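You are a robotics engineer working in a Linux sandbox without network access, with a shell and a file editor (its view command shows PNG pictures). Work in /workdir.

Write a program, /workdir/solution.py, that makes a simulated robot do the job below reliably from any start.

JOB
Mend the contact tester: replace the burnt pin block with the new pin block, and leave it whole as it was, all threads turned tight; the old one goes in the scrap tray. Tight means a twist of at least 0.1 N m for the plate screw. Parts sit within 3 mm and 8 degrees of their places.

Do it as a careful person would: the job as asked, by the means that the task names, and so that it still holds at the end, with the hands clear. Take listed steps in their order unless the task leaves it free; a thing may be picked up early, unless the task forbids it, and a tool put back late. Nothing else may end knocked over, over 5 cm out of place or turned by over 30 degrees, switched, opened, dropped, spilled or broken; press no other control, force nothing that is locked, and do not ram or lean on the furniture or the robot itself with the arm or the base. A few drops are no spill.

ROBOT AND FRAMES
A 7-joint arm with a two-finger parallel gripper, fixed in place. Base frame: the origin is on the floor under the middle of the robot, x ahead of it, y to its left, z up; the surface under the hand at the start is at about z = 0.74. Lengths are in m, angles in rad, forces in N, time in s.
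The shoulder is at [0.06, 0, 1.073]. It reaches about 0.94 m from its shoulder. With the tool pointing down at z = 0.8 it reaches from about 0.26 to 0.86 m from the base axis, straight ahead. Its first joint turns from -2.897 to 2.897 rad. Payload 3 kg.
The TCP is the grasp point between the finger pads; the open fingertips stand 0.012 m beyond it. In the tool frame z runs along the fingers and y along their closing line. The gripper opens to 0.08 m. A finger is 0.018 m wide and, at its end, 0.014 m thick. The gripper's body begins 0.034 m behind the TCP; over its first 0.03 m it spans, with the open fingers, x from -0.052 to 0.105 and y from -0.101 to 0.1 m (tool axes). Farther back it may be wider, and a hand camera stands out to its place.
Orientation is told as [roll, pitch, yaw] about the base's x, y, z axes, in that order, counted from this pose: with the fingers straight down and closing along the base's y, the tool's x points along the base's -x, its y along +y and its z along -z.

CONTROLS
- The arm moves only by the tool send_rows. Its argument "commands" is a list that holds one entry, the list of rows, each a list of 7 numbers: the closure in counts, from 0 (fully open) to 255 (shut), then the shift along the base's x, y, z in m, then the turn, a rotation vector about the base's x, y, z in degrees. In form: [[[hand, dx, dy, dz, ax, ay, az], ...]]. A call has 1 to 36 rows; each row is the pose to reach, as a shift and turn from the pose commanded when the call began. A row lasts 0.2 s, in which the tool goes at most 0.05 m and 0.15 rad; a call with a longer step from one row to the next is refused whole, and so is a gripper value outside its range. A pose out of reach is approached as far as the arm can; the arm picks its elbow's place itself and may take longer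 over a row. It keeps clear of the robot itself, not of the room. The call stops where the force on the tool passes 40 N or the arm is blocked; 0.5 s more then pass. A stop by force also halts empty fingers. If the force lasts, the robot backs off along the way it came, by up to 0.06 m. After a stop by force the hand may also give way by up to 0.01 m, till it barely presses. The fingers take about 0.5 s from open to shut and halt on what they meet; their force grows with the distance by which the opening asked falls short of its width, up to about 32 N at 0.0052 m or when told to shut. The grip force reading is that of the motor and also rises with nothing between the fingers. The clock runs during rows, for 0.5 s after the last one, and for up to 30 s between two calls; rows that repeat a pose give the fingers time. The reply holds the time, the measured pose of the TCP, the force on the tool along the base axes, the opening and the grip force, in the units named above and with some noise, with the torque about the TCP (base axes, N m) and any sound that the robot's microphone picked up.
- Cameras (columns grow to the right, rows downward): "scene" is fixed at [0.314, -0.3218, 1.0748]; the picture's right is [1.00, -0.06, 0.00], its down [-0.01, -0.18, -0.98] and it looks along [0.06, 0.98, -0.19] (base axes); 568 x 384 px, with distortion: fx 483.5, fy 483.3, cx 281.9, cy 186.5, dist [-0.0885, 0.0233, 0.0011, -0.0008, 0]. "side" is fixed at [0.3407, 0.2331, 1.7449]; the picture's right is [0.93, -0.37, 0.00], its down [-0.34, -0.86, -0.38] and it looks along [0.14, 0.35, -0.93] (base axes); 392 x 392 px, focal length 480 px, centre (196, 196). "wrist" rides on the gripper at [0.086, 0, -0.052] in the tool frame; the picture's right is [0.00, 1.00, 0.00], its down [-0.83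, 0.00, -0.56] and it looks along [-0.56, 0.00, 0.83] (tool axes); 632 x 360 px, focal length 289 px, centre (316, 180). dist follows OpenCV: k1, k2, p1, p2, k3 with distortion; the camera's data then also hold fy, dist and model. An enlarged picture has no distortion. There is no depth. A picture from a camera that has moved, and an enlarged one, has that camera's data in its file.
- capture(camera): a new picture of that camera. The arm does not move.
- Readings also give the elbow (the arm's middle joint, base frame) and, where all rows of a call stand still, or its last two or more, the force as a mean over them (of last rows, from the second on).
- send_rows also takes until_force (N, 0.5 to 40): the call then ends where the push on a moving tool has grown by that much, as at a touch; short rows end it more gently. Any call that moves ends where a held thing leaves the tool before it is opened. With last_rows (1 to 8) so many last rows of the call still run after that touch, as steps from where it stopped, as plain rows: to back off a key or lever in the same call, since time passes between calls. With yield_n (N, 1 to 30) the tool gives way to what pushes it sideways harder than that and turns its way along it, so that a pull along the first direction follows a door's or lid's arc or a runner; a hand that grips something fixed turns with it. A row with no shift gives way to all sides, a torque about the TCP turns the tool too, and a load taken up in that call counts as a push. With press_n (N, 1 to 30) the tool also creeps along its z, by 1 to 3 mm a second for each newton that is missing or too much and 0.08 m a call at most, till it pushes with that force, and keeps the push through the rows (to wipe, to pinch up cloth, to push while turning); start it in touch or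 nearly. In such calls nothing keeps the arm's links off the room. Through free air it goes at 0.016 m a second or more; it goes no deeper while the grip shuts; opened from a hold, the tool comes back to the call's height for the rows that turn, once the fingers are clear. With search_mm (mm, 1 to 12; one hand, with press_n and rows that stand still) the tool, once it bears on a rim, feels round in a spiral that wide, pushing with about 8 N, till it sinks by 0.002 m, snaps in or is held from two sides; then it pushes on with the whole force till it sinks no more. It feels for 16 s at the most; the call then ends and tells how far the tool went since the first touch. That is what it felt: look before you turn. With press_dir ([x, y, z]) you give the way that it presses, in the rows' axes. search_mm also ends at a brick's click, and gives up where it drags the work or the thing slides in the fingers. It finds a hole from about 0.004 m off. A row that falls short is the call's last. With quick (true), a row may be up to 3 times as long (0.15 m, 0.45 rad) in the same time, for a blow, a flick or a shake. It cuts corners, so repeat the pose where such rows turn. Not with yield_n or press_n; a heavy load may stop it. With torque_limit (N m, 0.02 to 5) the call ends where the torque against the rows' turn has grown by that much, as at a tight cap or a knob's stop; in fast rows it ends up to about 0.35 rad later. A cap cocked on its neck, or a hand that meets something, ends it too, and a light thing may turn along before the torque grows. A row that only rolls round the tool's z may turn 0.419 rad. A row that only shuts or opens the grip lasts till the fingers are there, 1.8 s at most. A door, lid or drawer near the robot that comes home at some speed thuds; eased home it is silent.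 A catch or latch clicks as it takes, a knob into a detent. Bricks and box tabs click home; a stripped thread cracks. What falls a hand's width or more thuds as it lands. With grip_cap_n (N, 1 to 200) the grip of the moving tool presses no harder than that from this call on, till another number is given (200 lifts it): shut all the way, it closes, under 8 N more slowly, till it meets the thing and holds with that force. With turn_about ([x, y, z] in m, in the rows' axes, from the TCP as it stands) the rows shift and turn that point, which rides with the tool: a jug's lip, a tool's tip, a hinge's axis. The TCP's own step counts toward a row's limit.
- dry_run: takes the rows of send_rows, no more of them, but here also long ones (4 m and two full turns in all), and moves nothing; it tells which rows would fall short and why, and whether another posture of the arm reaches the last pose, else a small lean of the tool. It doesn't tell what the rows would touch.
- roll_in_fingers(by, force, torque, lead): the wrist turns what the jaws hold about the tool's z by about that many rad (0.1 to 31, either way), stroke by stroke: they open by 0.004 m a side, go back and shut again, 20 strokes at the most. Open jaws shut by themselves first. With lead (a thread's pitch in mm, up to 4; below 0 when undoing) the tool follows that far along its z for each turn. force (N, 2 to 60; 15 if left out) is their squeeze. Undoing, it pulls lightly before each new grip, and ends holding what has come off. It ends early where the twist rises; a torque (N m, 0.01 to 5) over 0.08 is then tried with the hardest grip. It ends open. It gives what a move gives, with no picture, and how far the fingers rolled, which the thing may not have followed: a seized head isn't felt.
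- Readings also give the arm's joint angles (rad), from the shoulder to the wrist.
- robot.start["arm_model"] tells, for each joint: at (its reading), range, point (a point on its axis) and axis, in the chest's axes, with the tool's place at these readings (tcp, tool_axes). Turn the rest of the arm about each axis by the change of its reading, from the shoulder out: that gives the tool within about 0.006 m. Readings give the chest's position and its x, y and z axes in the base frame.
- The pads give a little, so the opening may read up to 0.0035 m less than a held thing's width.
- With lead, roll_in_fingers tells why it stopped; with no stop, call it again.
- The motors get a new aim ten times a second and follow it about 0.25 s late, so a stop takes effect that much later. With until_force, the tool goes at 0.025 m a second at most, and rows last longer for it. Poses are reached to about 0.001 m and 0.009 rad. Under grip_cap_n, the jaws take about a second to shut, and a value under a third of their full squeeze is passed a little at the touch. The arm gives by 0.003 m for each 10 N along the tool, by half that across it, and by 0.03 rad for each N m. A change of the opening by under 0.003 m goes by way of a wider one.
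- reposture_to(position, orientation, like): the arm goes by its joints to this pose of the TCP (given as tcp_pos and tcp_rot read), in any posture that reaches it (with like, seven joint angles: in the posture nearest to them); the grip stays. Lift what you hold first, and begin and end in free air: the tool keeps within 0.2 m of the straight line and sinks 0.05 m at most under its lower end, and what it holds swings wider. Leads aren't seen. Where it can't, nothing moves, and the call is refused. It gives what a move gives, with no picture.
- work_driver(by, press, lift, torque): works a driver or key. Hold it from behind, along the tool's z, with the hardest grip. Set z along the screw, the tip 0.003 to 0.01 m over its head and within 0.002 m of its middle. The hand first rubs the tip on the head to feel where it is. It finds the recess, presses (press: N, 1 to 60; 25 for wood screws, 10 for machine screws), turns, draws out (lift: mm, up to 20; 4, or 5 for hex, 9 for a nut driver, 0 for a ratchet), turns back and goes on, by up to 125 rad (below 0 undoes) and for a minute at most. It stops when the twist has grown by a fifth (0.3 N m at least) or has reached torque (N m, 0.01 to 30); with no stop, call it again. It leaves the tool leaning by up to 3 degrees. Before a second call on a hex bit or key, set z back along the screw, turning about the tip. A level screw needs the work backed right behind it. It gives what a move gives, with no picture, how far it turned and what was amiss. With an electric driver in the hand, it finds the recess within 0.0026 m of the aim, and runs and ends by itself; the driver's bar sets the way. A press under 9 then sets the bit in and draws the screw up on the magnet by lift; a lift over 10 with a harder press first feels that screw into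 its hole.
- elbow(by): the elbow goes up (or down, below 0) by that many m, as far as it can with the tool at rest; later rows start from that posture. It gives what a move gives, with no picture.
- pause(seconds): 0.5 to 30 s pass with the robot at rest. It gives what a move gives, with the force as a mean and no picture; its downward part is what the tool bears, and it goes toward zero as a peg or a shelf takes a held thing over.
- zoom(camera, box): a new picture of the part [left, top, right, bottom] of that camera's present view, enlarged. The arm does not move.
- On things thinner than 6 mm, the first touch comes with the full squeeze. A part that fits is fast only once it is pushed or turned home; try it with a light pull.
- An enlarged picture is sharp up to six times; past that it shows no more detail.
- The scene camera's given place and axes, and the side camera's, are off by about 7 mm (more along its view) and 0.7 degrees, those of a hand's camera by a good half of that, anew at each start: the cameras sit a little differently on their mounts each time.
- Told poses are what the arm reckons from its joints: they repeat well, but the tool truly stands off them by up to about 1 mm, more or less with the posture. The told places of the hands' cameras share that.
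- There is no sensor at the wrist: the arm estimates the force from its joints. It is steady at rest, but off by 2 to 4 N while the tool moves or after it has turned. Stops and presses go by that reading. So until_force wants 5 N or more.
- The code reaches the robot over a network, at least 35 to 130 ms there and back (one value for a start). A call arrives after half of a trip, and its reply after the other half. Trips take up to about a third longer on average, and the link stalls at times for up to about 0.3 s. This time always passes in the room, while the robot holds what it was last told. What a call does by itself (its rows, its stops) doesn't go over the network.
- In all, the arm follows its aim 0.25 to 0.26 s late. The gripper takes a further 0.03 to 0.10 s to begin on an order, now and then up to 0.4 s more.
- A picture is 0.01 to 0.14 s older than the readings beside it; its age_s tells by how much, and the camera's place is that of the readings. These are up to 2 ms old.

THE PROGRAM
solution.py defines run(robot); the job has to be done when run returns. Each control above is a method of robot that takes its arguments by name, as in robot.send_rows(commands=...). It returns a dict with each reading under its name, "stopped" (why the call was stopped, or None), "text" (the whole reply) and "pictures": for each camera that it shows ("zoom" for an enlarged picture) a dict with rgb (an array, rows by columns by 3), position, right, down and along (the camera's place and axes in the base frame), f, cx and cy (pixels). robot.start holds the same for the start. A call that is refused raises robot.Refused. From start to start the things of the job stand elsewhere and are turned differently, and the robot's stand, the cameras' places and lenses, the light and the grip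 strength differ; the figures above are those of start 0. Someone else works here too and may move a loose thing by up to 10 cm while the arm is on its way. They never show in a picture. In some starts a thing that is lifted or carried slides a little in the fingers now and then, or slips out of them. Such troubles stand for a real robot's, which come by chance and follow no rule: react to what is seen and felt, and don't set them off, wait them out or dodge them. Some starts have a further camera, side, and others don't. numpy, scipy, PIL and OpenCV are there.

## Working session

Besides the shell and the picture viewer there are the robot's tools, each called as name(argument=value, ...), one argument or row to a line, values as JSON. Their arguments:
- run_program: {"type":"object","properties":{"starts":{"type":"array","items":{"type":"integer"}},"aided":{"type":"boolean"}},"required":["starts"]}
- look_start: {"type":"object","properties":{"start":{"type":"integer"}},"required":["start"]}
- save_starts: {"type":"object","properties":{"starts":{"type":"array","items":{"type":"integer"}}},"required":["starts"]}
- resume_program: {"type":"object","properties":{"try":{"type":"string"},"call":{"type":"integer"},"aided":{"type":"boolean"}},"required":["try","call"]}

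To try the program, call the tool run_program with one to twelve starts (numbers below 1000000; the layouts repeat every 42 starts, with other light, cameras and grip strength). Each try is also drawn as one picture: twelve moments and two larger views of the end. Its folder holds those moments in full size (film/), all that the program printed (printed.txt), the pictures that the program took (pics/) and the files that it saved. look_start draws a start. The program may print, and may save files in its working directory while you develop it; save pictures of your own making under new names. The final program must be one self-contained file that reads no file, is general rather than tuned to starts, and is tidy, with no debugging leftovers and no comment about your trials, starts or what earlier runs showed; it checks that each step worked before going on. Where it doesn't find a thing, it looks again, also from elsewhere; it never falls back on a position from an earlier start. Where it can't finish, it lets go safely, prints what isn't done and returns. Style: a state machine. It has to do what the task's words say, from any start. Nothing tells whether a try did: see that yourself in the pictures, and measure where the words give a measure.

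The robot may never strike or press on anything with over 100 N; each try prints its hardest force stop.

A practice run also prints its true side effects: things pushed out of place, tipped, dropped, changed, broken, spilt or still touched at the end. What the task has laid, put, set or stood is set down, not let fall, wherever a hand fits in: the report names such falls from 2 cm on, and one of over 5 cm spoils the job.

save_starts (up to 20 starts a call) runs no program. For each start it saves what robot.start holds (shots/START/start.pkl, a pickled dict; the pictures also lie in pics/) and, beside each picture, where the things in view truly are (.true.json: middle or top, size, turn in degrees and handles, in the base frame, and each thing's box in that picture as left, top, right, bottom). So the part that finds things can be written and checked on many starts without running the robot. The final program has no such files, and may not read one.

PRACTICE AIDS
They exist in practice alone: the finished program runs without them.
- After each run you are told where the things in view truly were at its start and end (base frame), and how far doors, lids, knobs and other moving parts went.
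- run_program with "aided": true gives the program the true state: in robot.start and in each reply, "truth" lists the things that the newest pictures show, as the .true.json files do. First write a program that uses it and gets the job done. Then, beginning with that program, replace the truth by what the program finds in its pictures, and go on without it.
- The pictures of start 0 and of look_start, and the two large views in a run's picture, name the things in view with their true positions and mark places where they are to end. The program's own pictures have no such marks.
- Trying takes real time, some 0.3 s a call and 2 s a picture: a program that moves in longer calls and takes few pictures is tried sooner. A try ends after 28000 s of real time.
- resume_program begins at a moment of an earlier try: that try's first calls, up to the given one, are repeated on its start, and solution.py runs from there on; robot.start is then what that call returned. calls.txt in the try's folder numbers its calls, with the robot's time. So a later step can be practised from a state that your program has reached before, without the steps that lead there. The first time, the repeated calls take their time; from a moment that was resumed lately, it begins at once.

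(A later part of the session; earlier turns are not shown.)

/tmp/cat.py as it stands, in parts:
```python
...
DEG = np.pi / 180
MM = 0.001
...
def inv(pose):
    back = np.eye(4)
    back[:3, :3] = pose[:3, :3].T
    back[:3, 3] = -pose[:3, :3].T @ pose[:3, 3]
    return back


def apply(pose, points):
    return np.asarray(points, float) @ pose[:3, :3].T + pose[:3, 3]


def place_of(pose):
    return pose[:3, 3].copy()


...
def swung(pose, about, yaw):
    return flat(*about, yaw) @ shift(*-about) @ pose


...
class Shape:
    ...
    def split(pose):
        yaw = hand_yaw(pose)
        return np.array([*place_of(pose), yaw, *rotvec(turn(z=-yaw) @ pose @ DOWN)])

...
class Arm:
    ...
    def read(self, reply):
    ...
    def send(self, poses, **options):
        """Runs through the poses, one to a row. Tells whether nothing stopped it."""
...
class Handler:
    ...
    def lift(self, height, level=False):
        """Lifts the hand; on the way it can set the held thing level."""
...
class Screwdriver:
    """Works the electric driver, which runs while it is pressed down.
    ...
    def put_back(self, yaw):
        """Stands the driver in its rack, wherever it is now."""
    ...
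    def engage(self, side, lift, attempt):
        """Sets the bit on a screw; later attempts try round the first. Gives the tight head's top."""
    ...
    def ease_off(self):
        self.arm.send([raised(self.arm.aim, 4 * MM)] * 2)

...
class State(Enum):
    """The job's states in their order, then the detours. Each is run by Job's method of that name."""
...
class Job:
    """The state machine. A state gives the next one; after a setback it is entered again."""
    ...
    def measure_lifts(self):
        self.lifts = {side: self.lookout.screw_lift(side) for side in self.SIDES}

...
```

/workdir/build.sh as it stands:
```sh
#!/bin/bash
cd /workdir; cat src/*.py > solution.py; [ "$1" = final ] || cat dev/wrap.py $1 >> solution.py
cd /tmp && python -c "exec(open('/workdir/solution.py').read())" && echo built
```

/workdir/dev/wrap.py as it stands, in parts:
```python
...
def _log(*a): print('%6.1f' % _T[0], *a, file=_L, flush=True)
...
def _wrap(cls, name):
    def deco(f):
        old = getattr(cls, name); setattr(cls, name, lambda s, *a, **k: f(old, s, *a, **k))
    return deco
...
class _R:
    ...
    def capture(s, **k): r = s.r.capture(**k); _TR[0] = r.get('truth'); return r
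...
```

run_program(
  starts=[37,25,31],
  aided=true,
)

```text
start 37: the program ran to its end; ended at 543 s after 277 calls; force stops 0; side effects: tr rack pz is still touched; picture: runs/035_start37/film.png
truly, at the start (base frame, m): new pin block middle [0.346, 0.375, 0.758], turned -100.0 degrees; keeper plate middle [0.514, 0.436, 0.8], turned -45.0 degrees; brass spacer middle [0.463, 0.487, 0.811], turned -45.0 degrees; nest plate middle [0.514, 0.436, 0.831], turned -45.0 degrees; plate screw middle [0.463, 0.487, 0.822], turned -45.0 degrees; plate screw middle [0.565, 0.385, 0.822], turned -45.0 degrees; burnt pin block middle [0.531, 0.42, 0.798], turned -45.0 degrees; scrap tray top [0.613, 0.252, 0.744], turned -49.0 degrees; electric cross screwdriver middle [0.706, 0.342, 0.899], turned -45.0 degrees; scrap tray middle [0.613, 0.252, 0.752], turned -49.0 degrees; way bar (green end pushed in: it drives in; red: o middle [0.703, 0.339, 0.848], slid to 0.005 (shut -0.005, open 0.005); electric cross screwdriver shaft middle [0.707, 0.342, 0.795], turned to 0.0 degrees (shut 0.0, open 360.0); cross screwdriver middle [0.768, 0.282, 0.841], turned -45.0 degrees; leaflet middle [0.586, 0.611, 0.873], turned -48.0 degrees
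truly, at the end (base frame, m): new pin block middle [0.346, 0.375, 0.758], turned -100.0 degrees; keeper plate middle [0.514, 0.436, 0.8], turned -45.0 degrees; brass spacer middle [0.463, 0.487, 0.811], turned -45.0 degrees; nest plate middle [0.514, 0.436, 0.831], turned -45.0 degrees; plate screw middle [0.463, 0.487, 0.822], turned -65.0 degrees; plate screw middle [0.565, 0.385, 0.822], turned 174.0 degrees; burnt pin block middle [0.531, 0.42, 0.798], turned -45.0 degrees; scrap tray top [0.613, 0.252, 0.744], turned -49.0 degrees; cross screwdriver middle [0.464, 0.484, 0.948], turned 119.0 degrees; leaflet middle [0.586, 0.611, 0.873], turned -48.0 degrees; electric cross screwdriver middle [0.706, 0.34, 0.899], turned -52.0 degrees; screw stand middle [0.397, 0.595, 0.749], turned -45.0 degrees; way bar (green end pushed in: it drives in; red: o middle [0.702, 0.338, 0.848], slid to 0.005 (shut -0.005, open 0.005); electric cross screwdriver shaft middle [0.707, 0.342, 0.795], turned to 2266.5 degrees (shut 0.0, open 360.0); scrap tray middle [0.613, 0.252, 0.752], turned -49.0 degrees
truly, parts that move: way bar (green end pushed in: it drives in; red: o slides from -5 (shut) to 5 (open) mm: 5 at the start, -5 to 5 on the way, 5 at the end; electric cross screwdriver shaft turns from 0 (shut) to 360 (open) degrees: 0 at the start, 0 to 7899.4 on the way, 2266.5 at the end
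opening 0.0273
side 1 before +1:20.0 -1:48.0
 wd 0.1 +1:16.0 -1:48.0 T 0.1 z -2.7 time_s: 364.8 tcp_pos: [0.5631, 0.387, 0.9972] tcp_rot: [-0.014, -0.005, 0.23] ft_force: [-2.0, -1.5, -1.7] wrist_torque: [0.1, 0.03, 0.1] opening: 0.0274 grip_force: 28.0 joint angles: [-0.168, 0.524, 0.955, 1.798, -0.497, 1.08, 0.738] elbow: [0.268, 0.0331, 1.323] chest position: [-0.0, 0.0001, 1.073] chest axes: [[1.0, 0.0, 0
 wd 0.15 +1:16.0 -1:48.0 T -0.15 z -3.2 time_s: 389.0 tcp_pos: [0.5661, 0.3863, 0.9967] tcp_rot: [-0.004, 0.007, 0.384] ft_force: [0.0, -2.4, 3.6] wrist_torque: [0.14, 0.04, -0.15] opening: 0.0273 grip_force: 28.2 joint angles: [-0.099, 0.49, 0.862, 1.789, -0.421, 1.066, 0.534] elbow: [0.261, 0.0431, 1.3272] chest position: [-0.0001, -0.0, 1.073] chest axes: [[1.0, 0.
 undo -0.40[21.0] -0.40[27.0] -0.39[33.0] -0.29[39.0] -0.14[45.0] -0.15[52.0] -0.12[57.0] -0.06[64.0] 0.04[70.0] 0.07[76.0] -0.09[83.0] 0.00[89.0] 0.08[95.0] 0.06[101.0] 0.05[107.0] -0.01[113.0] -0.14[119.0] -0.07[125.0] 0.02[131.0] 0.03[137.0] -0.09[143.0] 0.02[149.0] -0.16[155.0] 0.06[161.0] 0.02[167.0] 0.19[173.0]
side -1 before +1:174.0 -1:48.0
 wd 0.1 +1:174.0 -1:-115.0 T 0.0 z -4.1 time_s: 492.5 tcp_pos: [0.4632, 0.4866, 0.9956] tcp_rot: [-0.009, 0.017, -1.923] ft_force: [1.9, 2.1, 6.5] wrist_torque: [-0.19, -0.01, 0.0] opening: 0.0271 grip_force: 27.8 joint angles: [-0.162, 0.754, 1.267, 1.799, -0.771, 1.18, -3.014] elbow: [0.3041, 0.0399, 1.286] chest position: [-0.0, -0.0, 1.073] chest axes: [[1.0, 0.0,
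 wd 0.15 +1:174.0 -1:-168.0 T -0.07 z -4.2 time_s: 495.5 tcp_pos: [0.4634, 0.4857, 0.9955] tcp_rot: [-0.018, 0.021, -2.852] ft_force: [1.1, 3.2, 5.5] wrist_torque: [-0.08, -0.14, -0.07] opening: 0.0273 grip_force: 28.1 joint angles: [-0.087, 0.606, 1.122, 1.831, -0.62, 1.079, -2.166] elbow: [0.2751, 0.0559, 1.3119] chest position: [-0.0001, -0.0, 1.073] chest axes: [[1.0
 undo -0.12[-162.0] 0.01[-156.0] -0.09[-150.0] 0.00[-144.0] -0.06[-138.0] -0.20[-132.0] 0.02[-126.0] 0.09[-120.0] -0.01[-114.0] -0.13[-108.0] -0.09[-102.0] -0.06[-96.0] 0.09[-90.0] -0.03[-84.0] -0.08[-78.0] -0.06[-72.0] 0.02[-66.0] -0.06[-65.0] -0.01[-65.0] 0.02[-65.0] 0.03[-65.0] 0.02[-65.0] 0.00[-65.0] 0.02[-65.0] 0.00[-65.0] 0.00[-65.0]
The contact tester is mended.
sim 542 real 873 cpu 21 pics 28

start 25: the program ran to its end; ended at 455 s after 229 calls; force stops 0; side effects: tr rack pz is still touched; picture: runs/035_start25/film.png
truly, at the start (base frame, m): new pin block middle [0.351, 0.483, 0.758], turned 75.0 degrees; keeper plate middle [0.372, 0.578, 0.8], turned -45.0 degrees; brass spacer middle [0.321, 0.629, 0.811], turned -45.0 degrees; nest plate middle [0.372, 0.578, 0.831], turned -45.0 degrees; plate screw middle [0.321, 0.629, 0.822], turned -45.0 degrees; burnt pin block middle [0.389, 0.561, 0.798], turned -45.0 degrees; scrap tray top [0.48, 0.44, 0.744], turned -118.0 degrees
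truly, at the end (base frame, m): new pin block middle [0.351, 0.483, 0.758], turned 75.0 degrees; keeper plate middle [0.372, 0.578, 0.8], turned -45.0 degrees; brass spacer middle [0.322, 0.629, 0.811], turned -45.0 degrees; nest plate middle [0.373, 0.578, 0.831], turned -45.0 degrees; plate screw middle [0.423, 0.527, 0.822], turned -152.0 degrees; burnt pin block middle [0.389, 0.561, 0.798], turned -45.0 degrees; scrap tray top [0.48, 0.44, 0.744], turned -118.0 degrees; cross screwdriver middle [0.423, 0.527, 0.924], turned 123.0 degrees; electric cross screwdriver middle [0.563, 0.484, 0.899], turned -45.0 degrees; way bar (green end pushed in: it drives in; red: o middle [0.56, 0.481, 0.848], slid to 0.005 (shut -0.005, open 0.005); electric cross screwdriver shaft middle [0.565, 0.484, 0.795], turned to 2206.9 degrees (shut 0.0, open 360.0); scrap tray middle [0.48, 0.44, 0.752], turned -118.0 degrees; leaflet middle [0.45, 0.817, 0.873], turned -40.0 degrees; screw stand middle [0.256, 0.737, 0.749], turned -45.0 degrees
truly, parts that move: way bar (green end pushed in: it drives in; red: o slides from -5 (shut) to 5 (open) mm: 5 at the start, -5 to 5 on the way, 5 at the end; electric cross screwdriver shaft turns from 0 (shut) to 360 (open) degrees: 0 at the start, 0 to 7679.6 on the way, 2206.9 at the end
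opening 0.0274
side 1 before +1:110.0 -1:36.0
 wd 0.1 +1:110.0 -1:36.0 T -0.13 z -3.4 time_s: 388.4 tcp_pos: [0.422, 0.5264, 0.996] tcp_rot: [0.002, 0.0, 0.243] ft_force: [2.9, 0.1, -1.7] wrist_torque: [0.28, 0.08, -0.13] opening: 0.0285 grip_force: 32.6 joint angles: [0.26, 0.469, 0.806, 1.792, -0.386, 1.044, 0.969] elbow: [0.232, 0.108, 1.3288] chest position: [0.0002, 0.0003, 1.0731] chest axes: [[1.0, 0.0, -0
 wd 0.15 +1:110.0 -1:36.0 T 0.4 z -4.3 time_s: 400.1 tcp_pos: [0.4216, 0.5283, 0.9951] tcp_rot: [0.009, 0.012, -2.916] ft_force: [1.0, 2.0, -1.6] wrist_torque: [-0.29, 0.05, 0.4] opening: 0.0274 grip_force: 32.7 joint angles: [-0.035, 0.796, 1.269, 1.751, -0.826, 1.234, -1.908] elbow: [0.306, 0.07, 1.2768] chest position: [0.0001, 0.0001, 1.0731] chest axes: [[1.0, 0
 undo 0.16[110.0] 0.12[110.0] -0.50[112.0] -0.44[118.0] -0.40[124.0] -0.25[130.0] -0.32[136.0] -0.20[143.0] -0.27[148.0] -0.23[155.0] -0.06[161.0] -0.12[167.0] -0.01[173.0] -0.05[180.0] -0.07[-174.0] -0.07[-168.0] 0.02[-162.0] 0.00[-155.0] 0.01[-152.0] -0.01[-152.0] -0.03[-152.0] -0.04[-152.0] -0.03[-152.0] -0.05[-152.0] -0.07[-152.0] -0.05[-152.0]
Trying to inspect the work: the hand did not arrive (it fell short).
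Trying to inspect the work: the hand did not arrive (it fell short).
Trying to inspect the work: the hand did not arrive (it fell short).
Trying to inspect the work: the hand did not arrive (it fell short).
Trying to inspect the work: the hand did not arrive (it fell short).
Trying to inspect the work: the hand did not arrive (it fell short).
Not done: inspect the work.
sim 455 real 719 cpu 22 pics 28

start 31: the program ran to its end; ended at 447 s after 229 calls; force stops 1, the hardest at 40 N; side effects: tr rack pz is still touched; picture: runs/035_start31/film.png
truly, at the start (base frame, m): new pin block middle [0.252, 0.56, 0.758], turned 64.0 degrees; keeper plate middle [0.514, 0.436, 0.8], turned -45.0 degrees; brass spacer middle [0.463, 0.487, 0.811], turned -45.0 degrees; nest plate middle [0.514, 0.436, 0.831], turned -45.0 degrees; burnt pin block middle [0.531, 0.42, 0.798], turned -45.0 degrees; scrap tray top [0.613, 0.252, 0.744], turned -49.0 degrees
truly, at the end (base frame, m): new pin block middle [0.252, 0.56, 0.758], turned 64.0 degrees; keeper plate middle [0.514, 0.436, 0.8], turned -45.0 degrees; brass spacer middle [0.463, 0.487, 0.811], turned -45.0 degrees; nest plate middle [0.514, 0.436, 0.83], turned -45.0 degrees; plate screw middle [0.565, 0.385, 0.822], turned 146.0 degrees; burnt pin block middle [0.531, 0.42, 0.798], turned -45.0 degrees; scrap tray top [0.613, 0.252, 0.744], turned -49.0 degrees; cross screwdriver middle [0.568, 0.388, 0.949], turned 106.0 degrees; electric cross screwdriver middle [0.705, 0.341, 0.899], turned -53.0 degrees; way bar (green end pushed in: it drives in; red: o middle [0.702, 0.339, 0.848], slid to 0.005 (shut -0.005, open 0.005); electric cross screwdriver shaft middle [0.707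, 0.342, 0.795], turned to 1952.8 degrees (shut 0.0, open 360.0); scrap tray middle [0.613, 0.252, 0.752], turned -49.0 degrees; leaflet middle [0.767, 0.581, 0.873], turned -26.0 degrees; screw stand middle [0.397, 0.595, 0.749], turned -45.0 degrees
truly, parts that move: way bar (green end pushed in: it drives in; red: o slides from -5 (shut) to 5 (open) mm: 5 at the start, -5 to 5 on the way, 5 at the end; electric cross screwdriver shaft turns from 0 (shut) to 360 (open) degrees: 0 at the start, 0 to 8443.5 on the way, 1952.8 at the end
opening 0.0274
side 1 before +1:146.0 -1:37.0
 wd 0.1 +1:146.0 -1:37.0 T 0.32 z -3.6 time_s: 365.2 tcp_pos: [0.5691, 0.3833, 0.997] tcp_rot: [0.019, -0.022, 0.859] ft_force: [-1.0, 1.7, 0.0] wrist_torque: [-0.41, -0.17, 0.32] opening: 0.0275 grip_force: 21.7 joint angles: [-0.288, 0.607, 1.091, 1.799, -0.583, 1.087, 0.145] elbow: [0.2839, 0.0099, 1.3108] chest position: [0.0002, 0.0001, 1.0731] chest axes: [[1.0
 wd 0.15 +1:146.0 -1:38.0 T -0.14 z -4.3 time_s: 383.1 tcp_pos: [0.5679, 0.3874, 0.9963] tcp_rot: [0.005, -0.007, 2.243] ft_force: [-2.3, -1.1, -0.3] wrist_torque: [0.12, -0.12, -0.14] opening: 0.0285 grip_force: 21.9 joint angles: [-0.333, 0.737, 1.213, 1.756, -0.733, 1.197, -1.15] elbow: [0.306, -0.003, 1.2879] chest position: [0.0001, 0.0002, 1.0731] chest axes: [[1
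 undo -0.12[146.0] -0.04[146.0] -0.18[146.0] -0.15[146.0] -0.16[146.0] -0.13[146.0] -0.14[146.0] 0.07[146.0] -0.07[146.0] -0.13[146.0] -0.10[146.0] -0.05[146.0] -0.04[146.0] -0.02[146.0] -0.19[146.0] -0.09[146.0] -0.01[146.0] -0.12[146.0] -0.16[146.0] -0.07[146.0] -0.02[146.0] 0.05[146.0] -0.03[146.0] -0.01[146.0] 0.03[146.0] 0.08[146.0]
Trying to inspect the work: the hand did not arrive (it fell short).
Trying to inspect the work: the hand did not arrive (it fell short).
Trying to inspect the work: the hand did not arrive (it fell short).
Trying to inspect the work: the hand did not arrive (it fell short).
Trying to inspect the work: the hand did not arrive (it fell short).
Trying to inspect the work: the hand did not arrive (it fell short).
Not done: inspect the work.
sim 447 real 692 cpu 19 pics 28
```

```bash
cd /workdir; python dev/tw.py 035_37 | cut -c1-170 | head -30; grep -c crack runs/035_start37/*.txt; ./M 035_37 470 500; grep -n work_driver runs/035_start37/calls.txt | cut -c1-300; cat dev/tw.py
```

```text
     221.4 HOLD electric driver [ 1.3 0.2 -0. ] [ 0.1 -0.5 0.1] origin [-0.5 -0.2 -0. ]
035_37 dt1.8  72.4 1.4 295.  y90.1 F 0.2 0.4 2.4 T 0.16 
     226.9 TIP_HEIGHT ('6.55', '[72. 0.4 95.9] y-90.0 l[0.1 0. ]', 0.16) cpu0.0
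035_37 dt4.5  71.6 2.2 290.  y88.1 F 0.7 0.5 7.4 T 0.01 
     231.4 TIP_HEIGHT ('1.55', '[71.6 1.6 90.9] y-91.9 l[ 0.2 -0.1]', 0.01) cpu0.0
035_37 dt2.9  71.9 1.6 287.8 y88.1 F -1.2 1.5 -1.9 T 0.07 stopped in row 10: the torque grew by the amount
     234.3 TIP_HEIGHT ('-0.65', '[71.9 1. 88.7] y-91.9 l[ 0.2 -0.1]', 0.07) cpu0.0
035_37 dt4.5  73. 2.4 284.  y87.2 F -0.1 0.8 -3.5 T -0.02 stopped in row 14: the torque grew by the amount
     238.8 TIP_HEIGHT ('-4.45', '[72.5 3.2 84.9] y-92.9 l[0.6 0.1]', -0.02) cpu0.0
     245.7 HOLD electric driver [-0.1 -0.1 -4.7] [-0.1 0.9 -0. ] origin [ 3. 0.1 -4.7]
035_37 dt1.7 -72.2 1.1 290.1 y104.9 F -0.5 0.2 2.8 T 0.11 
     252.4 TIP_HEIGHT ('6.40', '[-71.9 0.6 95.8] y-75.1 l[ 0.2 -0. ]', 0.11) cpu0.0
035_37 dt4.6 -72.1 1.6 285.9 y103.3 F -0.6 -0.5 7.8 T 0.03 
     257.0 TIP_HEIGHT ('2.20', '[-72.3 0.4 91.6] y-76.7 l[0.1 0.1]', 0.03) cpu0.0
035_37 dt2.2 -72.4 1. 284.2 y102.6 F -0.2 -0.2 -2.3 T 0.08 stopped in row 8: the torque grew by the amount 
     259.2 TIP_HEIGHT ('0.49', '[-72.5 0.7 89.9] y-77.4 l[0.3 0.1]', 0.08) cpu0.0
035_37 dt1.7 -73.3 1.8 284.  y102.7 F  0.4 -0.8 -1.1 T -0.07 stopped in row 6: the torque grew by the amount 
     260.9 TIP_HEIGHT ('0.29', '[-73.5 1.6 89.7] y-77.4 l[0.3 0.1]', -0.07) cpu0.0
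035_37 dt1.5 -72.9 2.1 283.7 y102.7 F  1.1 -1.4 -0.9 T -0.08 stopped in row 5: the torque grew by the amount 
     262.4 TIP_HEIGHT ('-0.01', '[-73.2 2. 89.4] y-77.3 l[0.3 0.1]', -0.08) cpu0.0
     271.8 HOLD electric driver [ 0.2 -0.1 -0.5] [ 0. 0.2 -0.1] origin [ 1. -0.2 -0.5]
035_37 dt1.9  71.4 2.5 256.9 y67.0 F -1.4 -3.8 19.4 T -0.11 
035_37 dt2.0  70.8 2.8 256.7 y72.2 F -0.7 -1.8 17.9 T -0.40 
035_37 dt2.0  71.2 2.7 256.7 y78.4 F  0.1 -2.1 19.9 T -0.40 
035_37 dt2.1  70.5 2.6 256.7 y84.3 F  0.6 -0.9 19.4 T -0.39 
035_37 dt2.1  70.7 2.2 256.7 y90.8 F -1.9 0.2 20.3 T -0.29 
035_37 dt2.1  70.3 1.6 256.7 y96.7 F -0.9 -0.5 17.3 T -0.14 
035_37 dt2.0  70.3 2.8 256.5 y103.1 F -0.8 0.9 18.9 T -0.15 
035_37 dt2.1  69.6 2.8 256.5 y109.0 F -1.1 2.3 18.8 T -0.12 
035_37 dt2.0  70.1 2.5 256.5 y115.2 F -0.2 0.7 18.  T -0.06 
runs/035_start37/calls.txt:0
runs/035_start37/log.txt:0
runs/035_start37/printed.txt:0
 492.5 [-71.8 -0.2 255.9] y-65.2 l[0.6 1. ] F [1.9 2.1 6.5] T0.00 o27.1 
 495.5 [-71. -0.7 255.8] y-118.4 l[1.5 0.4] F [1.1 3.2 5.5] T-0.07 o27.3 
 495.5 > [-71. -0.7 255.8] y-118.4 l[1.5 0.4] 6 {'press_n': 20, 'press_dir': [0, 0, -1]} gap0
 497.4 [-71.2 0.4 255.7] y-118.4 l[1.1 0.4] F [-0.8 2. 19.4] T-0.14 o27.3 
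 497.4 > [-71.2 0.4 255.7] y-112.4 l[1. 0.5] 7 {'press_n': 20, 'press_dir': [0, 0, -1]} gap0
 499.4 [-71.8 -0.4 256. ] y-112.5 l[1.4 0.3] F [-0.2 1.9 19.4] T-0.12 o27.3 
 499.4 > [-71.8 -0.4 256. ] y-106.5 l[1.4 0.4] 7 {'press_n': 20, 'press_dir': [0, 0, -1]} gap0
159:159 364.8 s work_driver
161:161 389.0 s work_driver
220:220 492.5 s work_driver
222:222 495.5 s work_driver
import re,sys
for s in sys.argv[1:]:
    L=open('/workdir/runs/%s/log.txt'%s.replace('_','_start')).read().split('\n')
    i0=[i for i,l in enumerate(L) if 'STATE TAKE_APART' in l][0]
    for i in range(i0,len(L)-1):
        if 'press_n' in L[i]:
            m=re.match(r'\s*([\d.]+)\s+\[(.*?)\] (y\S+).*F \[(.*?)\] T([-\d.]+) o([\d.]+)(.*)',L[i+1])
            print(s,'dt%.1f'%(float(m[1])-float(L[i].split()[0])),re.sub(' +',' ',m[2]),m[3],'F',re.sub(' +',' ',m[4]),'T',m[5],m[7].strip()[:48])
        if re.search('HOLD elec|SCREW_LIFT|TIP_H|SETBACK',L[i]): print('   ',re.sub(' +',' ',L[i])[:100])
```

```bash
cd /workdir
grep -h -i -A3 "work_driver\|no further\|tight" runs/0{05,06,08,09,10,11}*/printed.txt | cut -c1-260 | head -30
cat > dev/x9.py <<'E'

def _tru(j):
    j.robot.capture(camera='scene'); T = _TR[0] or []; o = []
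    for t in T:
        if t['name'] == 'plate screw' and np.sign(apply(inv(j.scene.base.pose), t['centre'])[0]) == _SIDE[0]: o.append('z%.4f y%s' % (t['centre'][2], t['yaw']))
        if 'shaft' in t['name']: o.append(str({k: v for k, v in t.items() if k not in ('name', 'centre', 'size', 'box', 'yaw', 'tilt', 'handles')})[:60])
    return ' '.join(o)
_SIDE = [0]; _LAST = [None]
@_wrap(Arm, 'read')
def _(old, s, r): _LAST[0] = r; old(s, r)
def _say(s, goal, tag):
    a, r = s.arm, _LAST[0]
    _log('EXP', tag, 'h%.2f' % ((s.thing.pose[2, 3] - goal[2, 3] + s.RECESS) / MM), 'F%.1f T%.2f o%.1f' % (a.force[2], a.twist, a.opening / MM), r.get('heard') or '', (a.stopped or '')[8:34], _tru(_J[0]))
Job.find_new_block = lambda s: State.UNDO_SCREWS
Job.take_apart = lambda s: State.TIGHTEN_SCREWS
def _rd(s): s.driver.put_back(s.driver.first_yaw); s.measure_lifts(); return State.DONE
Job.return_driver = _rd
def x_way(*ways):
    def tighten(s, side, lift, attempt):
        kind, press, extra = ways[side < 0]; _SIDE[0] = side
        arm, goal = s.arm, s.engage(side, lift, attempt); _say(s, goal, 'start %s %s %s' % (kind, press, extra))
        if kind == 'p':
            low = 0
            for k in range(14):
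                arm.press(press, 5); _say(s, goal, 'p')
                low += s.thing.pose[2, 3] - goal[2, 3] + s.RECESS < .6 * MM
                if low > 4: break
        else:
            for k in range(2):
                r = arm.robot.work_driver(by=100, press=press, lift=0, **({'torque': extra} if extra else {})); arm.lag = np.eye(4); arm.read(r)
                _say(s, goal, 'wd'); _log('EXP', [l for l in r['text'].split('\n') if l.split(':')[0] not in r and not l.startswith(('joint', 'chest'))], r['stopped'])
        s.ease_off(); arm.press(5, 8); _say(s, goal, 'light')
        for k in range(5):
            tip = place_of(s.thing.pose)
            arm.send([swung(arm.aim, tip, 2 * DEG * min(n, 4)) for n in range(1, 8)], press_n=5, press_dir=[0, 0, -1]); _say(s, goal, 'back')
        s.ease_off(); s.handler.lift(25 * MM)
    Screwdriver.tighten = tighten
E
cd dev; cat mk.py; python mk.py x9.py 37='way(("p",20,0),("p",28,0))' 25='way(("w",10,0),("w",20,0))' 31='way(("p",12,0),("p",16,0))' 22='way(("w",15,.3),("p",10,0))'; cd ..; ./build.sh dev/x.py
```

```text
time_s: 106.4 it comes no further out
undo 106.4 [ 0.0713 -0.0021  1.0336] [-0.2 -0.5 89.8] F [-0.4  1.9 -5. ] T -0.08 o 0.0418 27.9 it comes no further out {'turned': 0.0} 
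    plate screw [-0.0717 -0.0001  0.822 ] {'yaw': -45.0, 'tilt': 0}
    plate screw [ 0.0725 -0.0001  0.828 ] {'yaw': -60.0, 'tilt': 0}
    electric cross screw [0.0718 0.002  0.989 ] {'yaw': -45.0, 'tilt': 1}
--
undo 138.4 [-0.0723 -0.0002  1.0335] [-0.2  0.  90.1] F [ 2.8  1.8 -3.7] T 0.07 o 0.0418 28.3 it comes no further out {'turned': 0.0} 
 142.5 [-0.0722  0.0004  1.0635] [-0.2  0.  90. ] F [ 1.9  3.  -5.2] T -0.27 o 0.0418 28.2   
    plate screw [-0.0717 -0.0001  0.828 ] {'yaw': 133.0, 'tilt': 0}
    plate screw [ 0.0725 -0.0001  0.828 ] {'yaw': -60.0, 'tilt': 0}
# mk.py x3.py 37=nest 6=tight ... -> dev/x.py with EXP chosen by the start's scene camera
import sys,pickle,numpy as np
keys={}
for a in sys.argv[2:]:
    s,n=a.split('='); d=pickle.load(open(f'/workdir/shots/{s}/start.pkl','rb'))
    keys[tuple(np.round(d['pictures']['scene']['position'],3).tolist())]=n
open('/workdir/dev/x.py','w').write(open(sys.argv[1]).read()+'''
_run0 = run
def run(robot):
    p = np.array(robot.start['pictures']['scene']['position'])
    for k, n in %r.items():
        if norm(p - k) < 0.002: print('EXPERIMENT', n); eval('x_' + n)
    _run0(robot)
'''%keys)
built
```

run_program(
  starts=[37,25,31,22],
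  aided=true,
)

```text
start 37: the program ran to its end; ended at 334 s after 194 calls; force stops 5, the hardest at 40 N; side effects: none; picture: runs/036_start37/film.png
truly, at the start (base frame, m): new pin block middle [0.346, 0.375, 0.758], turned -100.0 degrees; keeper plate middle [0.514, 0.436, 0.8], turned -45.0 degrees; brass spacer middle [0.463, 0.487, 0.811], turned -45.0 degrees; nest plate middle [0.514, 0.436, 0.831], turned -45.0 degrees; plate screw middle [0.463, 0.487, 0.822], turned -45.0 degrees; plate screw middle [0.565, 0.385, 0.822], turned -45.0 degrees; burnt pin block middle [0.531, 0.42, 0.798], turned -45.0 degrees; scrap tray top [0.613, 0.252, 0.744], turned -49.0 degrees; electric cross screwdriver middle [0.706, 0.342, 0.899], turned -45.0 degrees; scrap tray middle [0.613, 0.252, 0.752], turned -49.0 degrees; way bar (green end pushed in: it drives in; red: o middle [0.703, 0.339, 0.848], slid to 0.005 (shut -0.005, open 0.005); electric cross screwdriver shaft middle [0.707, 0.342, 0.795], turned to 0.0 degrees (shut 0.0, open 360.0); cross screwdriver middle [0.768, 0.282, 0.841], turned -45.0 degrees; leaflet middle [0.586, 0.611, 0.873], turned -48.0 degrees
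truly, at the end (base frame, m): new pin block middle [0.346, 0.375, 0.758], turned -100.0 degrees; keeper plate middle [0.514, 0.436, 0.8], turned -45.0 degrees; brass spacer middle [0.463, 0.487, 0.811], turned -45.0 degrees; nest plate middle [0.514, 0.436, 0.83], turned -45.0 degrees; plate screw middle [0.463, 0.487, 0.822], turned -107.0 degrees; plate screw middle [0.565, 0.385, 0.822], turned -66.0 degrees; burnt pin block middle [0.531, 0.42, 0.798], turned -45.0 degrees; scrap tray top [0.613, 0.252, 0.744], turned -49.0 degrees; screw stand middle [0.397, 0.595, 0.749], turned -45.0 degrees; leaflet middle [0.586, 0.611, 0.873], turned -48.0 degrees; electric cross screwdriver middle [0.705, 0.342, 0.899], turned -53.0 degrees; scrap tray middle [0.613, 0.252, 0.752], turned -49.0 degrees; cross screwdriver middle [0.768, 0.282, 0.841], turned -45.0 degrees
truly, parts that move: way bar (green end pushed in: it drives in; red: o slides from -5 (shut) to 5 (open) mm: 5 at the start, -5 to 5 on the way, 5 at the end; electric cross screwdriver shaft turns from 0 (shut) to 360 (open) degrees: 0 at the start, 0 to 7298.9 on the way, 374.3 at the end
EXPERIMENT way(("p",20,0),("p",28,0))
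The contact tester is mended.
sim 333 real 497 cpu 16 pics 28

start 25: the program ran to its end; ended at 422 s after 175 calls; force stops 2, the hardest at 40 N; side effects: none; picture: runs/036_start25/film.png
truly, at the start (base frame, m): new pin block middle [0.351, 0.483, 0.758], turned 75.0 degrees; keeper plate middle [0.372, 0.578, 0.8], turned -45.0 degrees; brass spacer middle [0.321, 0.629, 0.811], turned -45.0 degrees; nest plate middle [0.372, 0.578, 0.831], turned -45.0 degrees; plate screw middle [0.321, 0.629, 0.822], turned -45.0 degrees; burnt pin block middle [0.389, 0.561, 0.798], turned -45.0 degrees; scrap tray top [0.48, 0.44, 0.744], turned -118.0 degrees
truly, at the end (base frame, m): new pin block middle [0.351, 0.483, 0.758], turned 75.0 degrees; keeper plate middle [0.372, 0.578, 0.8], turned -45.0 degrees; brass spacer middle [0.322, 0.629, 0.811], turned -45.0 degrees; nest plate middle [0.373, 0.578, 0.83], turned -45.0 degrees; plate screw middle [0.321, 0.629, 0.822], turned 176.0 degrees; plate screw middle [0.423, 0.527, 0.822], turned 44.0 degrees; burnt pin block middle [0.389, 0.561, 0.798], turned -45.0 degrees; scrap tray top [0.48, 0.44, 0.744], turned -118.0 degrees; screw stand middle [0.256, 0.737, 0.749], turned -45.0 degrees; leaflet middle [0.45, 0.817, 0.873], turned -40.0 degrees; electric cross screwdriver middle [0.565, 0.483, 0.899], turned -45.0 degrees; scrap tray middle [0.48, 0.44, 0.752], turned -118.0 degrees; way bar (green end pushed in: it drives in; red: o middle [0.561, 0.48, 0.848], slid to 0.005 (shut -0.005, open 0.005); cross screwdriver middle [0.626, 0.423, 0.841], turned -45.0 degrees
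truly, parts that move: way bar (green end pushed in: it drives in; red: o slides from -5 (shut) to 5 (open) mm: 5 at the start, -5 to 5 on the way, 5 at the end; electric cross screwdriver shaft turns from 0 (shut) to 360 (open) degrees: 0 at the start, 0 to 8920.4 on the way, 785.5 at the end
EXPERIMENT way(("w",10,0),("w",20,0))
The contact tester is mended.
sim 422 real 605 cpu 16 pics 28

start 31: the program ran to its end; ended at 342 s after 199 calls; force stops 4, the hardest at 40 N; side effects: none; picture: runs/036_start31/film.png
truly, at the start (base frame, m): new pin block middle [0.252, 0.56, 0.758], turned 64.0 degrees; keeper plate middle [0.514, 0.436, 0.8], turned -45.0 degrees; brass spacer middle [0.463, 0.487, 0.811], turned -45.0 degrees; nest plate middle [0.514, 0.436, 0.831], turned -45.0 degrees; burnt pin block middle [0.531, 0.42, 0.798], turned -45.0 degrees; scrap tray top [0.613, 0.252, 0.744], turned -49.0 degrees
truly, at the end (base frame, m): new pin block middle [0.252, 0.56, 0.758], turned 64.0 degrees; keeper plate middle [0.514, 0.436, 0.8], turned -45.0 degrees; brass spacer middle [0.463, 0.487, 0.811], turned -45.0 degrees; nest plate middle [0.514, 0.436, 0.83], turned -45.0 degrees; plate screw middle [0.463, 0.487, 0.822], turned -176.0 degrees; plate screw middle [0.565, 0.385, 0.822], turned -73.0 degrees; burnt pin block middle [0.531, 0.42, 0.798], turned -45.0 degrees; scrap tray top [0.613, 0.252, 0.744], turned -49.0 degrees; screw stand middle [0.397, 0.595, 0.749], turned -45.0 degrees; electric cross screwdriver middle [0.704, 0.341, 0.899], turned -53.0 degrees; way bar (green end pushed in: it drives in; red: o middle [0.701, 0.339, 0.848], slid to 0.005 (shut -0.005, open 0.005); electric cross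 screwdriver shaft middle [0.706, 0.343, 0.795], turned to 887.4 degrees (shut 0.0, open 360.0); scrap tray middle [0.613, 0.252, 0.752], turned -49.0 degrees; leaflet middle [0.767, 0.581, 0.873], turned -26.0 degrees; cross screwdriver middle [0.768, 0.282, 0.841], turned -45.0 degrees
truly, parts that move: way bar (green end pushed in: it drives in; red: o slides from -5 (shut) to 5 (open) mm: 5 at the start, -5 to 5 on the way, 5 at the end; electric cross screwdriver shaft turns from 0 (shut) to 360 (open) degrees: 0 at the start, 0 to 7637.3 on the way, 887.4 at the end
EXPERIMENT way(("p",12,0),("p",16,0))
The contact tester is mended.
sim 342 real 510 cpu 15 pics 28

start 22: the program ran to its end; ended at 377 s after 198 calls; force stops 4, the hardest at 40 N; side effects: none; picture: runs/036_start22/film.png
truly, at the start (base frame, m): new pin block middle [0.263, 0.768, 0.758], turned -32.0 degrees; keeper plate middle [0.479, 0.542, 0.8], turned -45.0 degrees; brass spacer middle [0.428, 0.593, 0.811], turned -45.0 degrees; nest plate middle [0.479, 0.542, 0.831], turned -45.0 degrees; burnt pin block middle [0.495, 0.526, 0.798], turned -45.0 degrees; scrap tray top [0.578, 0.359, 0.744], turned -49.0 degrees; scrap tray middle [0.578, 0.359, 0.752], turned -49.0 degrees; electric cross screwdriver middle [0.671, 0.448, 0.899], turned -45.0 degrees; cross screwdriver middle [0.732, 0.388, 0.841], turned -45.0 degrees
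truly, at the end (base frame, m): new pin block middle [0.263, 0.768, 0.758], turned -32.0 degrees; keeper plate middle [0.479, 0.542, 0.8], turned -45.0 degrees; brass spacer middle [0.428, 0.593, 0.811], turned -45.0 degrees; nest plate middle [0.479, 0.542, 0.83], turned -45.0 degrees; plate screw middle [0.428, 0.593, 0.822], turned 18.0 degrees; burnt pin block middle [0.495, 0.526, 0.798], turned -45.0 degrees; scrap tray top [0.578, 0.359, 0.744], turned -49.0 degrees; screw stand middle [0.362, 0.701, 0.749], turned -45.0 degrees; electric cross screwdriver middle [0.671, 0.451, 0.899], turned -45.0 degrees; way bar (green end pushed in: it drives in; red: o middle [0.668, 0.446, 0.849], slid to 0.005 (shut -0.005, open 0.005); scrap tray middle [0.578, 0.359, 0.752], turned -49.0 degrees; leaflet middle [0.622, 0.819, 0.873], turned -46.0 degrees; cross screwdriver middle [0.732, 0.388, 0.841], turned -45.0 degrees
truly, parts that move: way bar (green end pushed in: it drives in; red: o slides from -5 (shut) to 5 (open) mm: 5 at the start, -5 to 5 on the way, 5 at the end; electric cross screwdriver shaft turns from 0 (shut) to 360 (open) degrees: 0 at the start, 0 to 7898.2 on the way, 1068.2 at the end
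EXPERIMENT way(("w",15,.3),("p",10,0))
The contact tester is mended.
sim 376 real 543 cpu 15 pics 28
```

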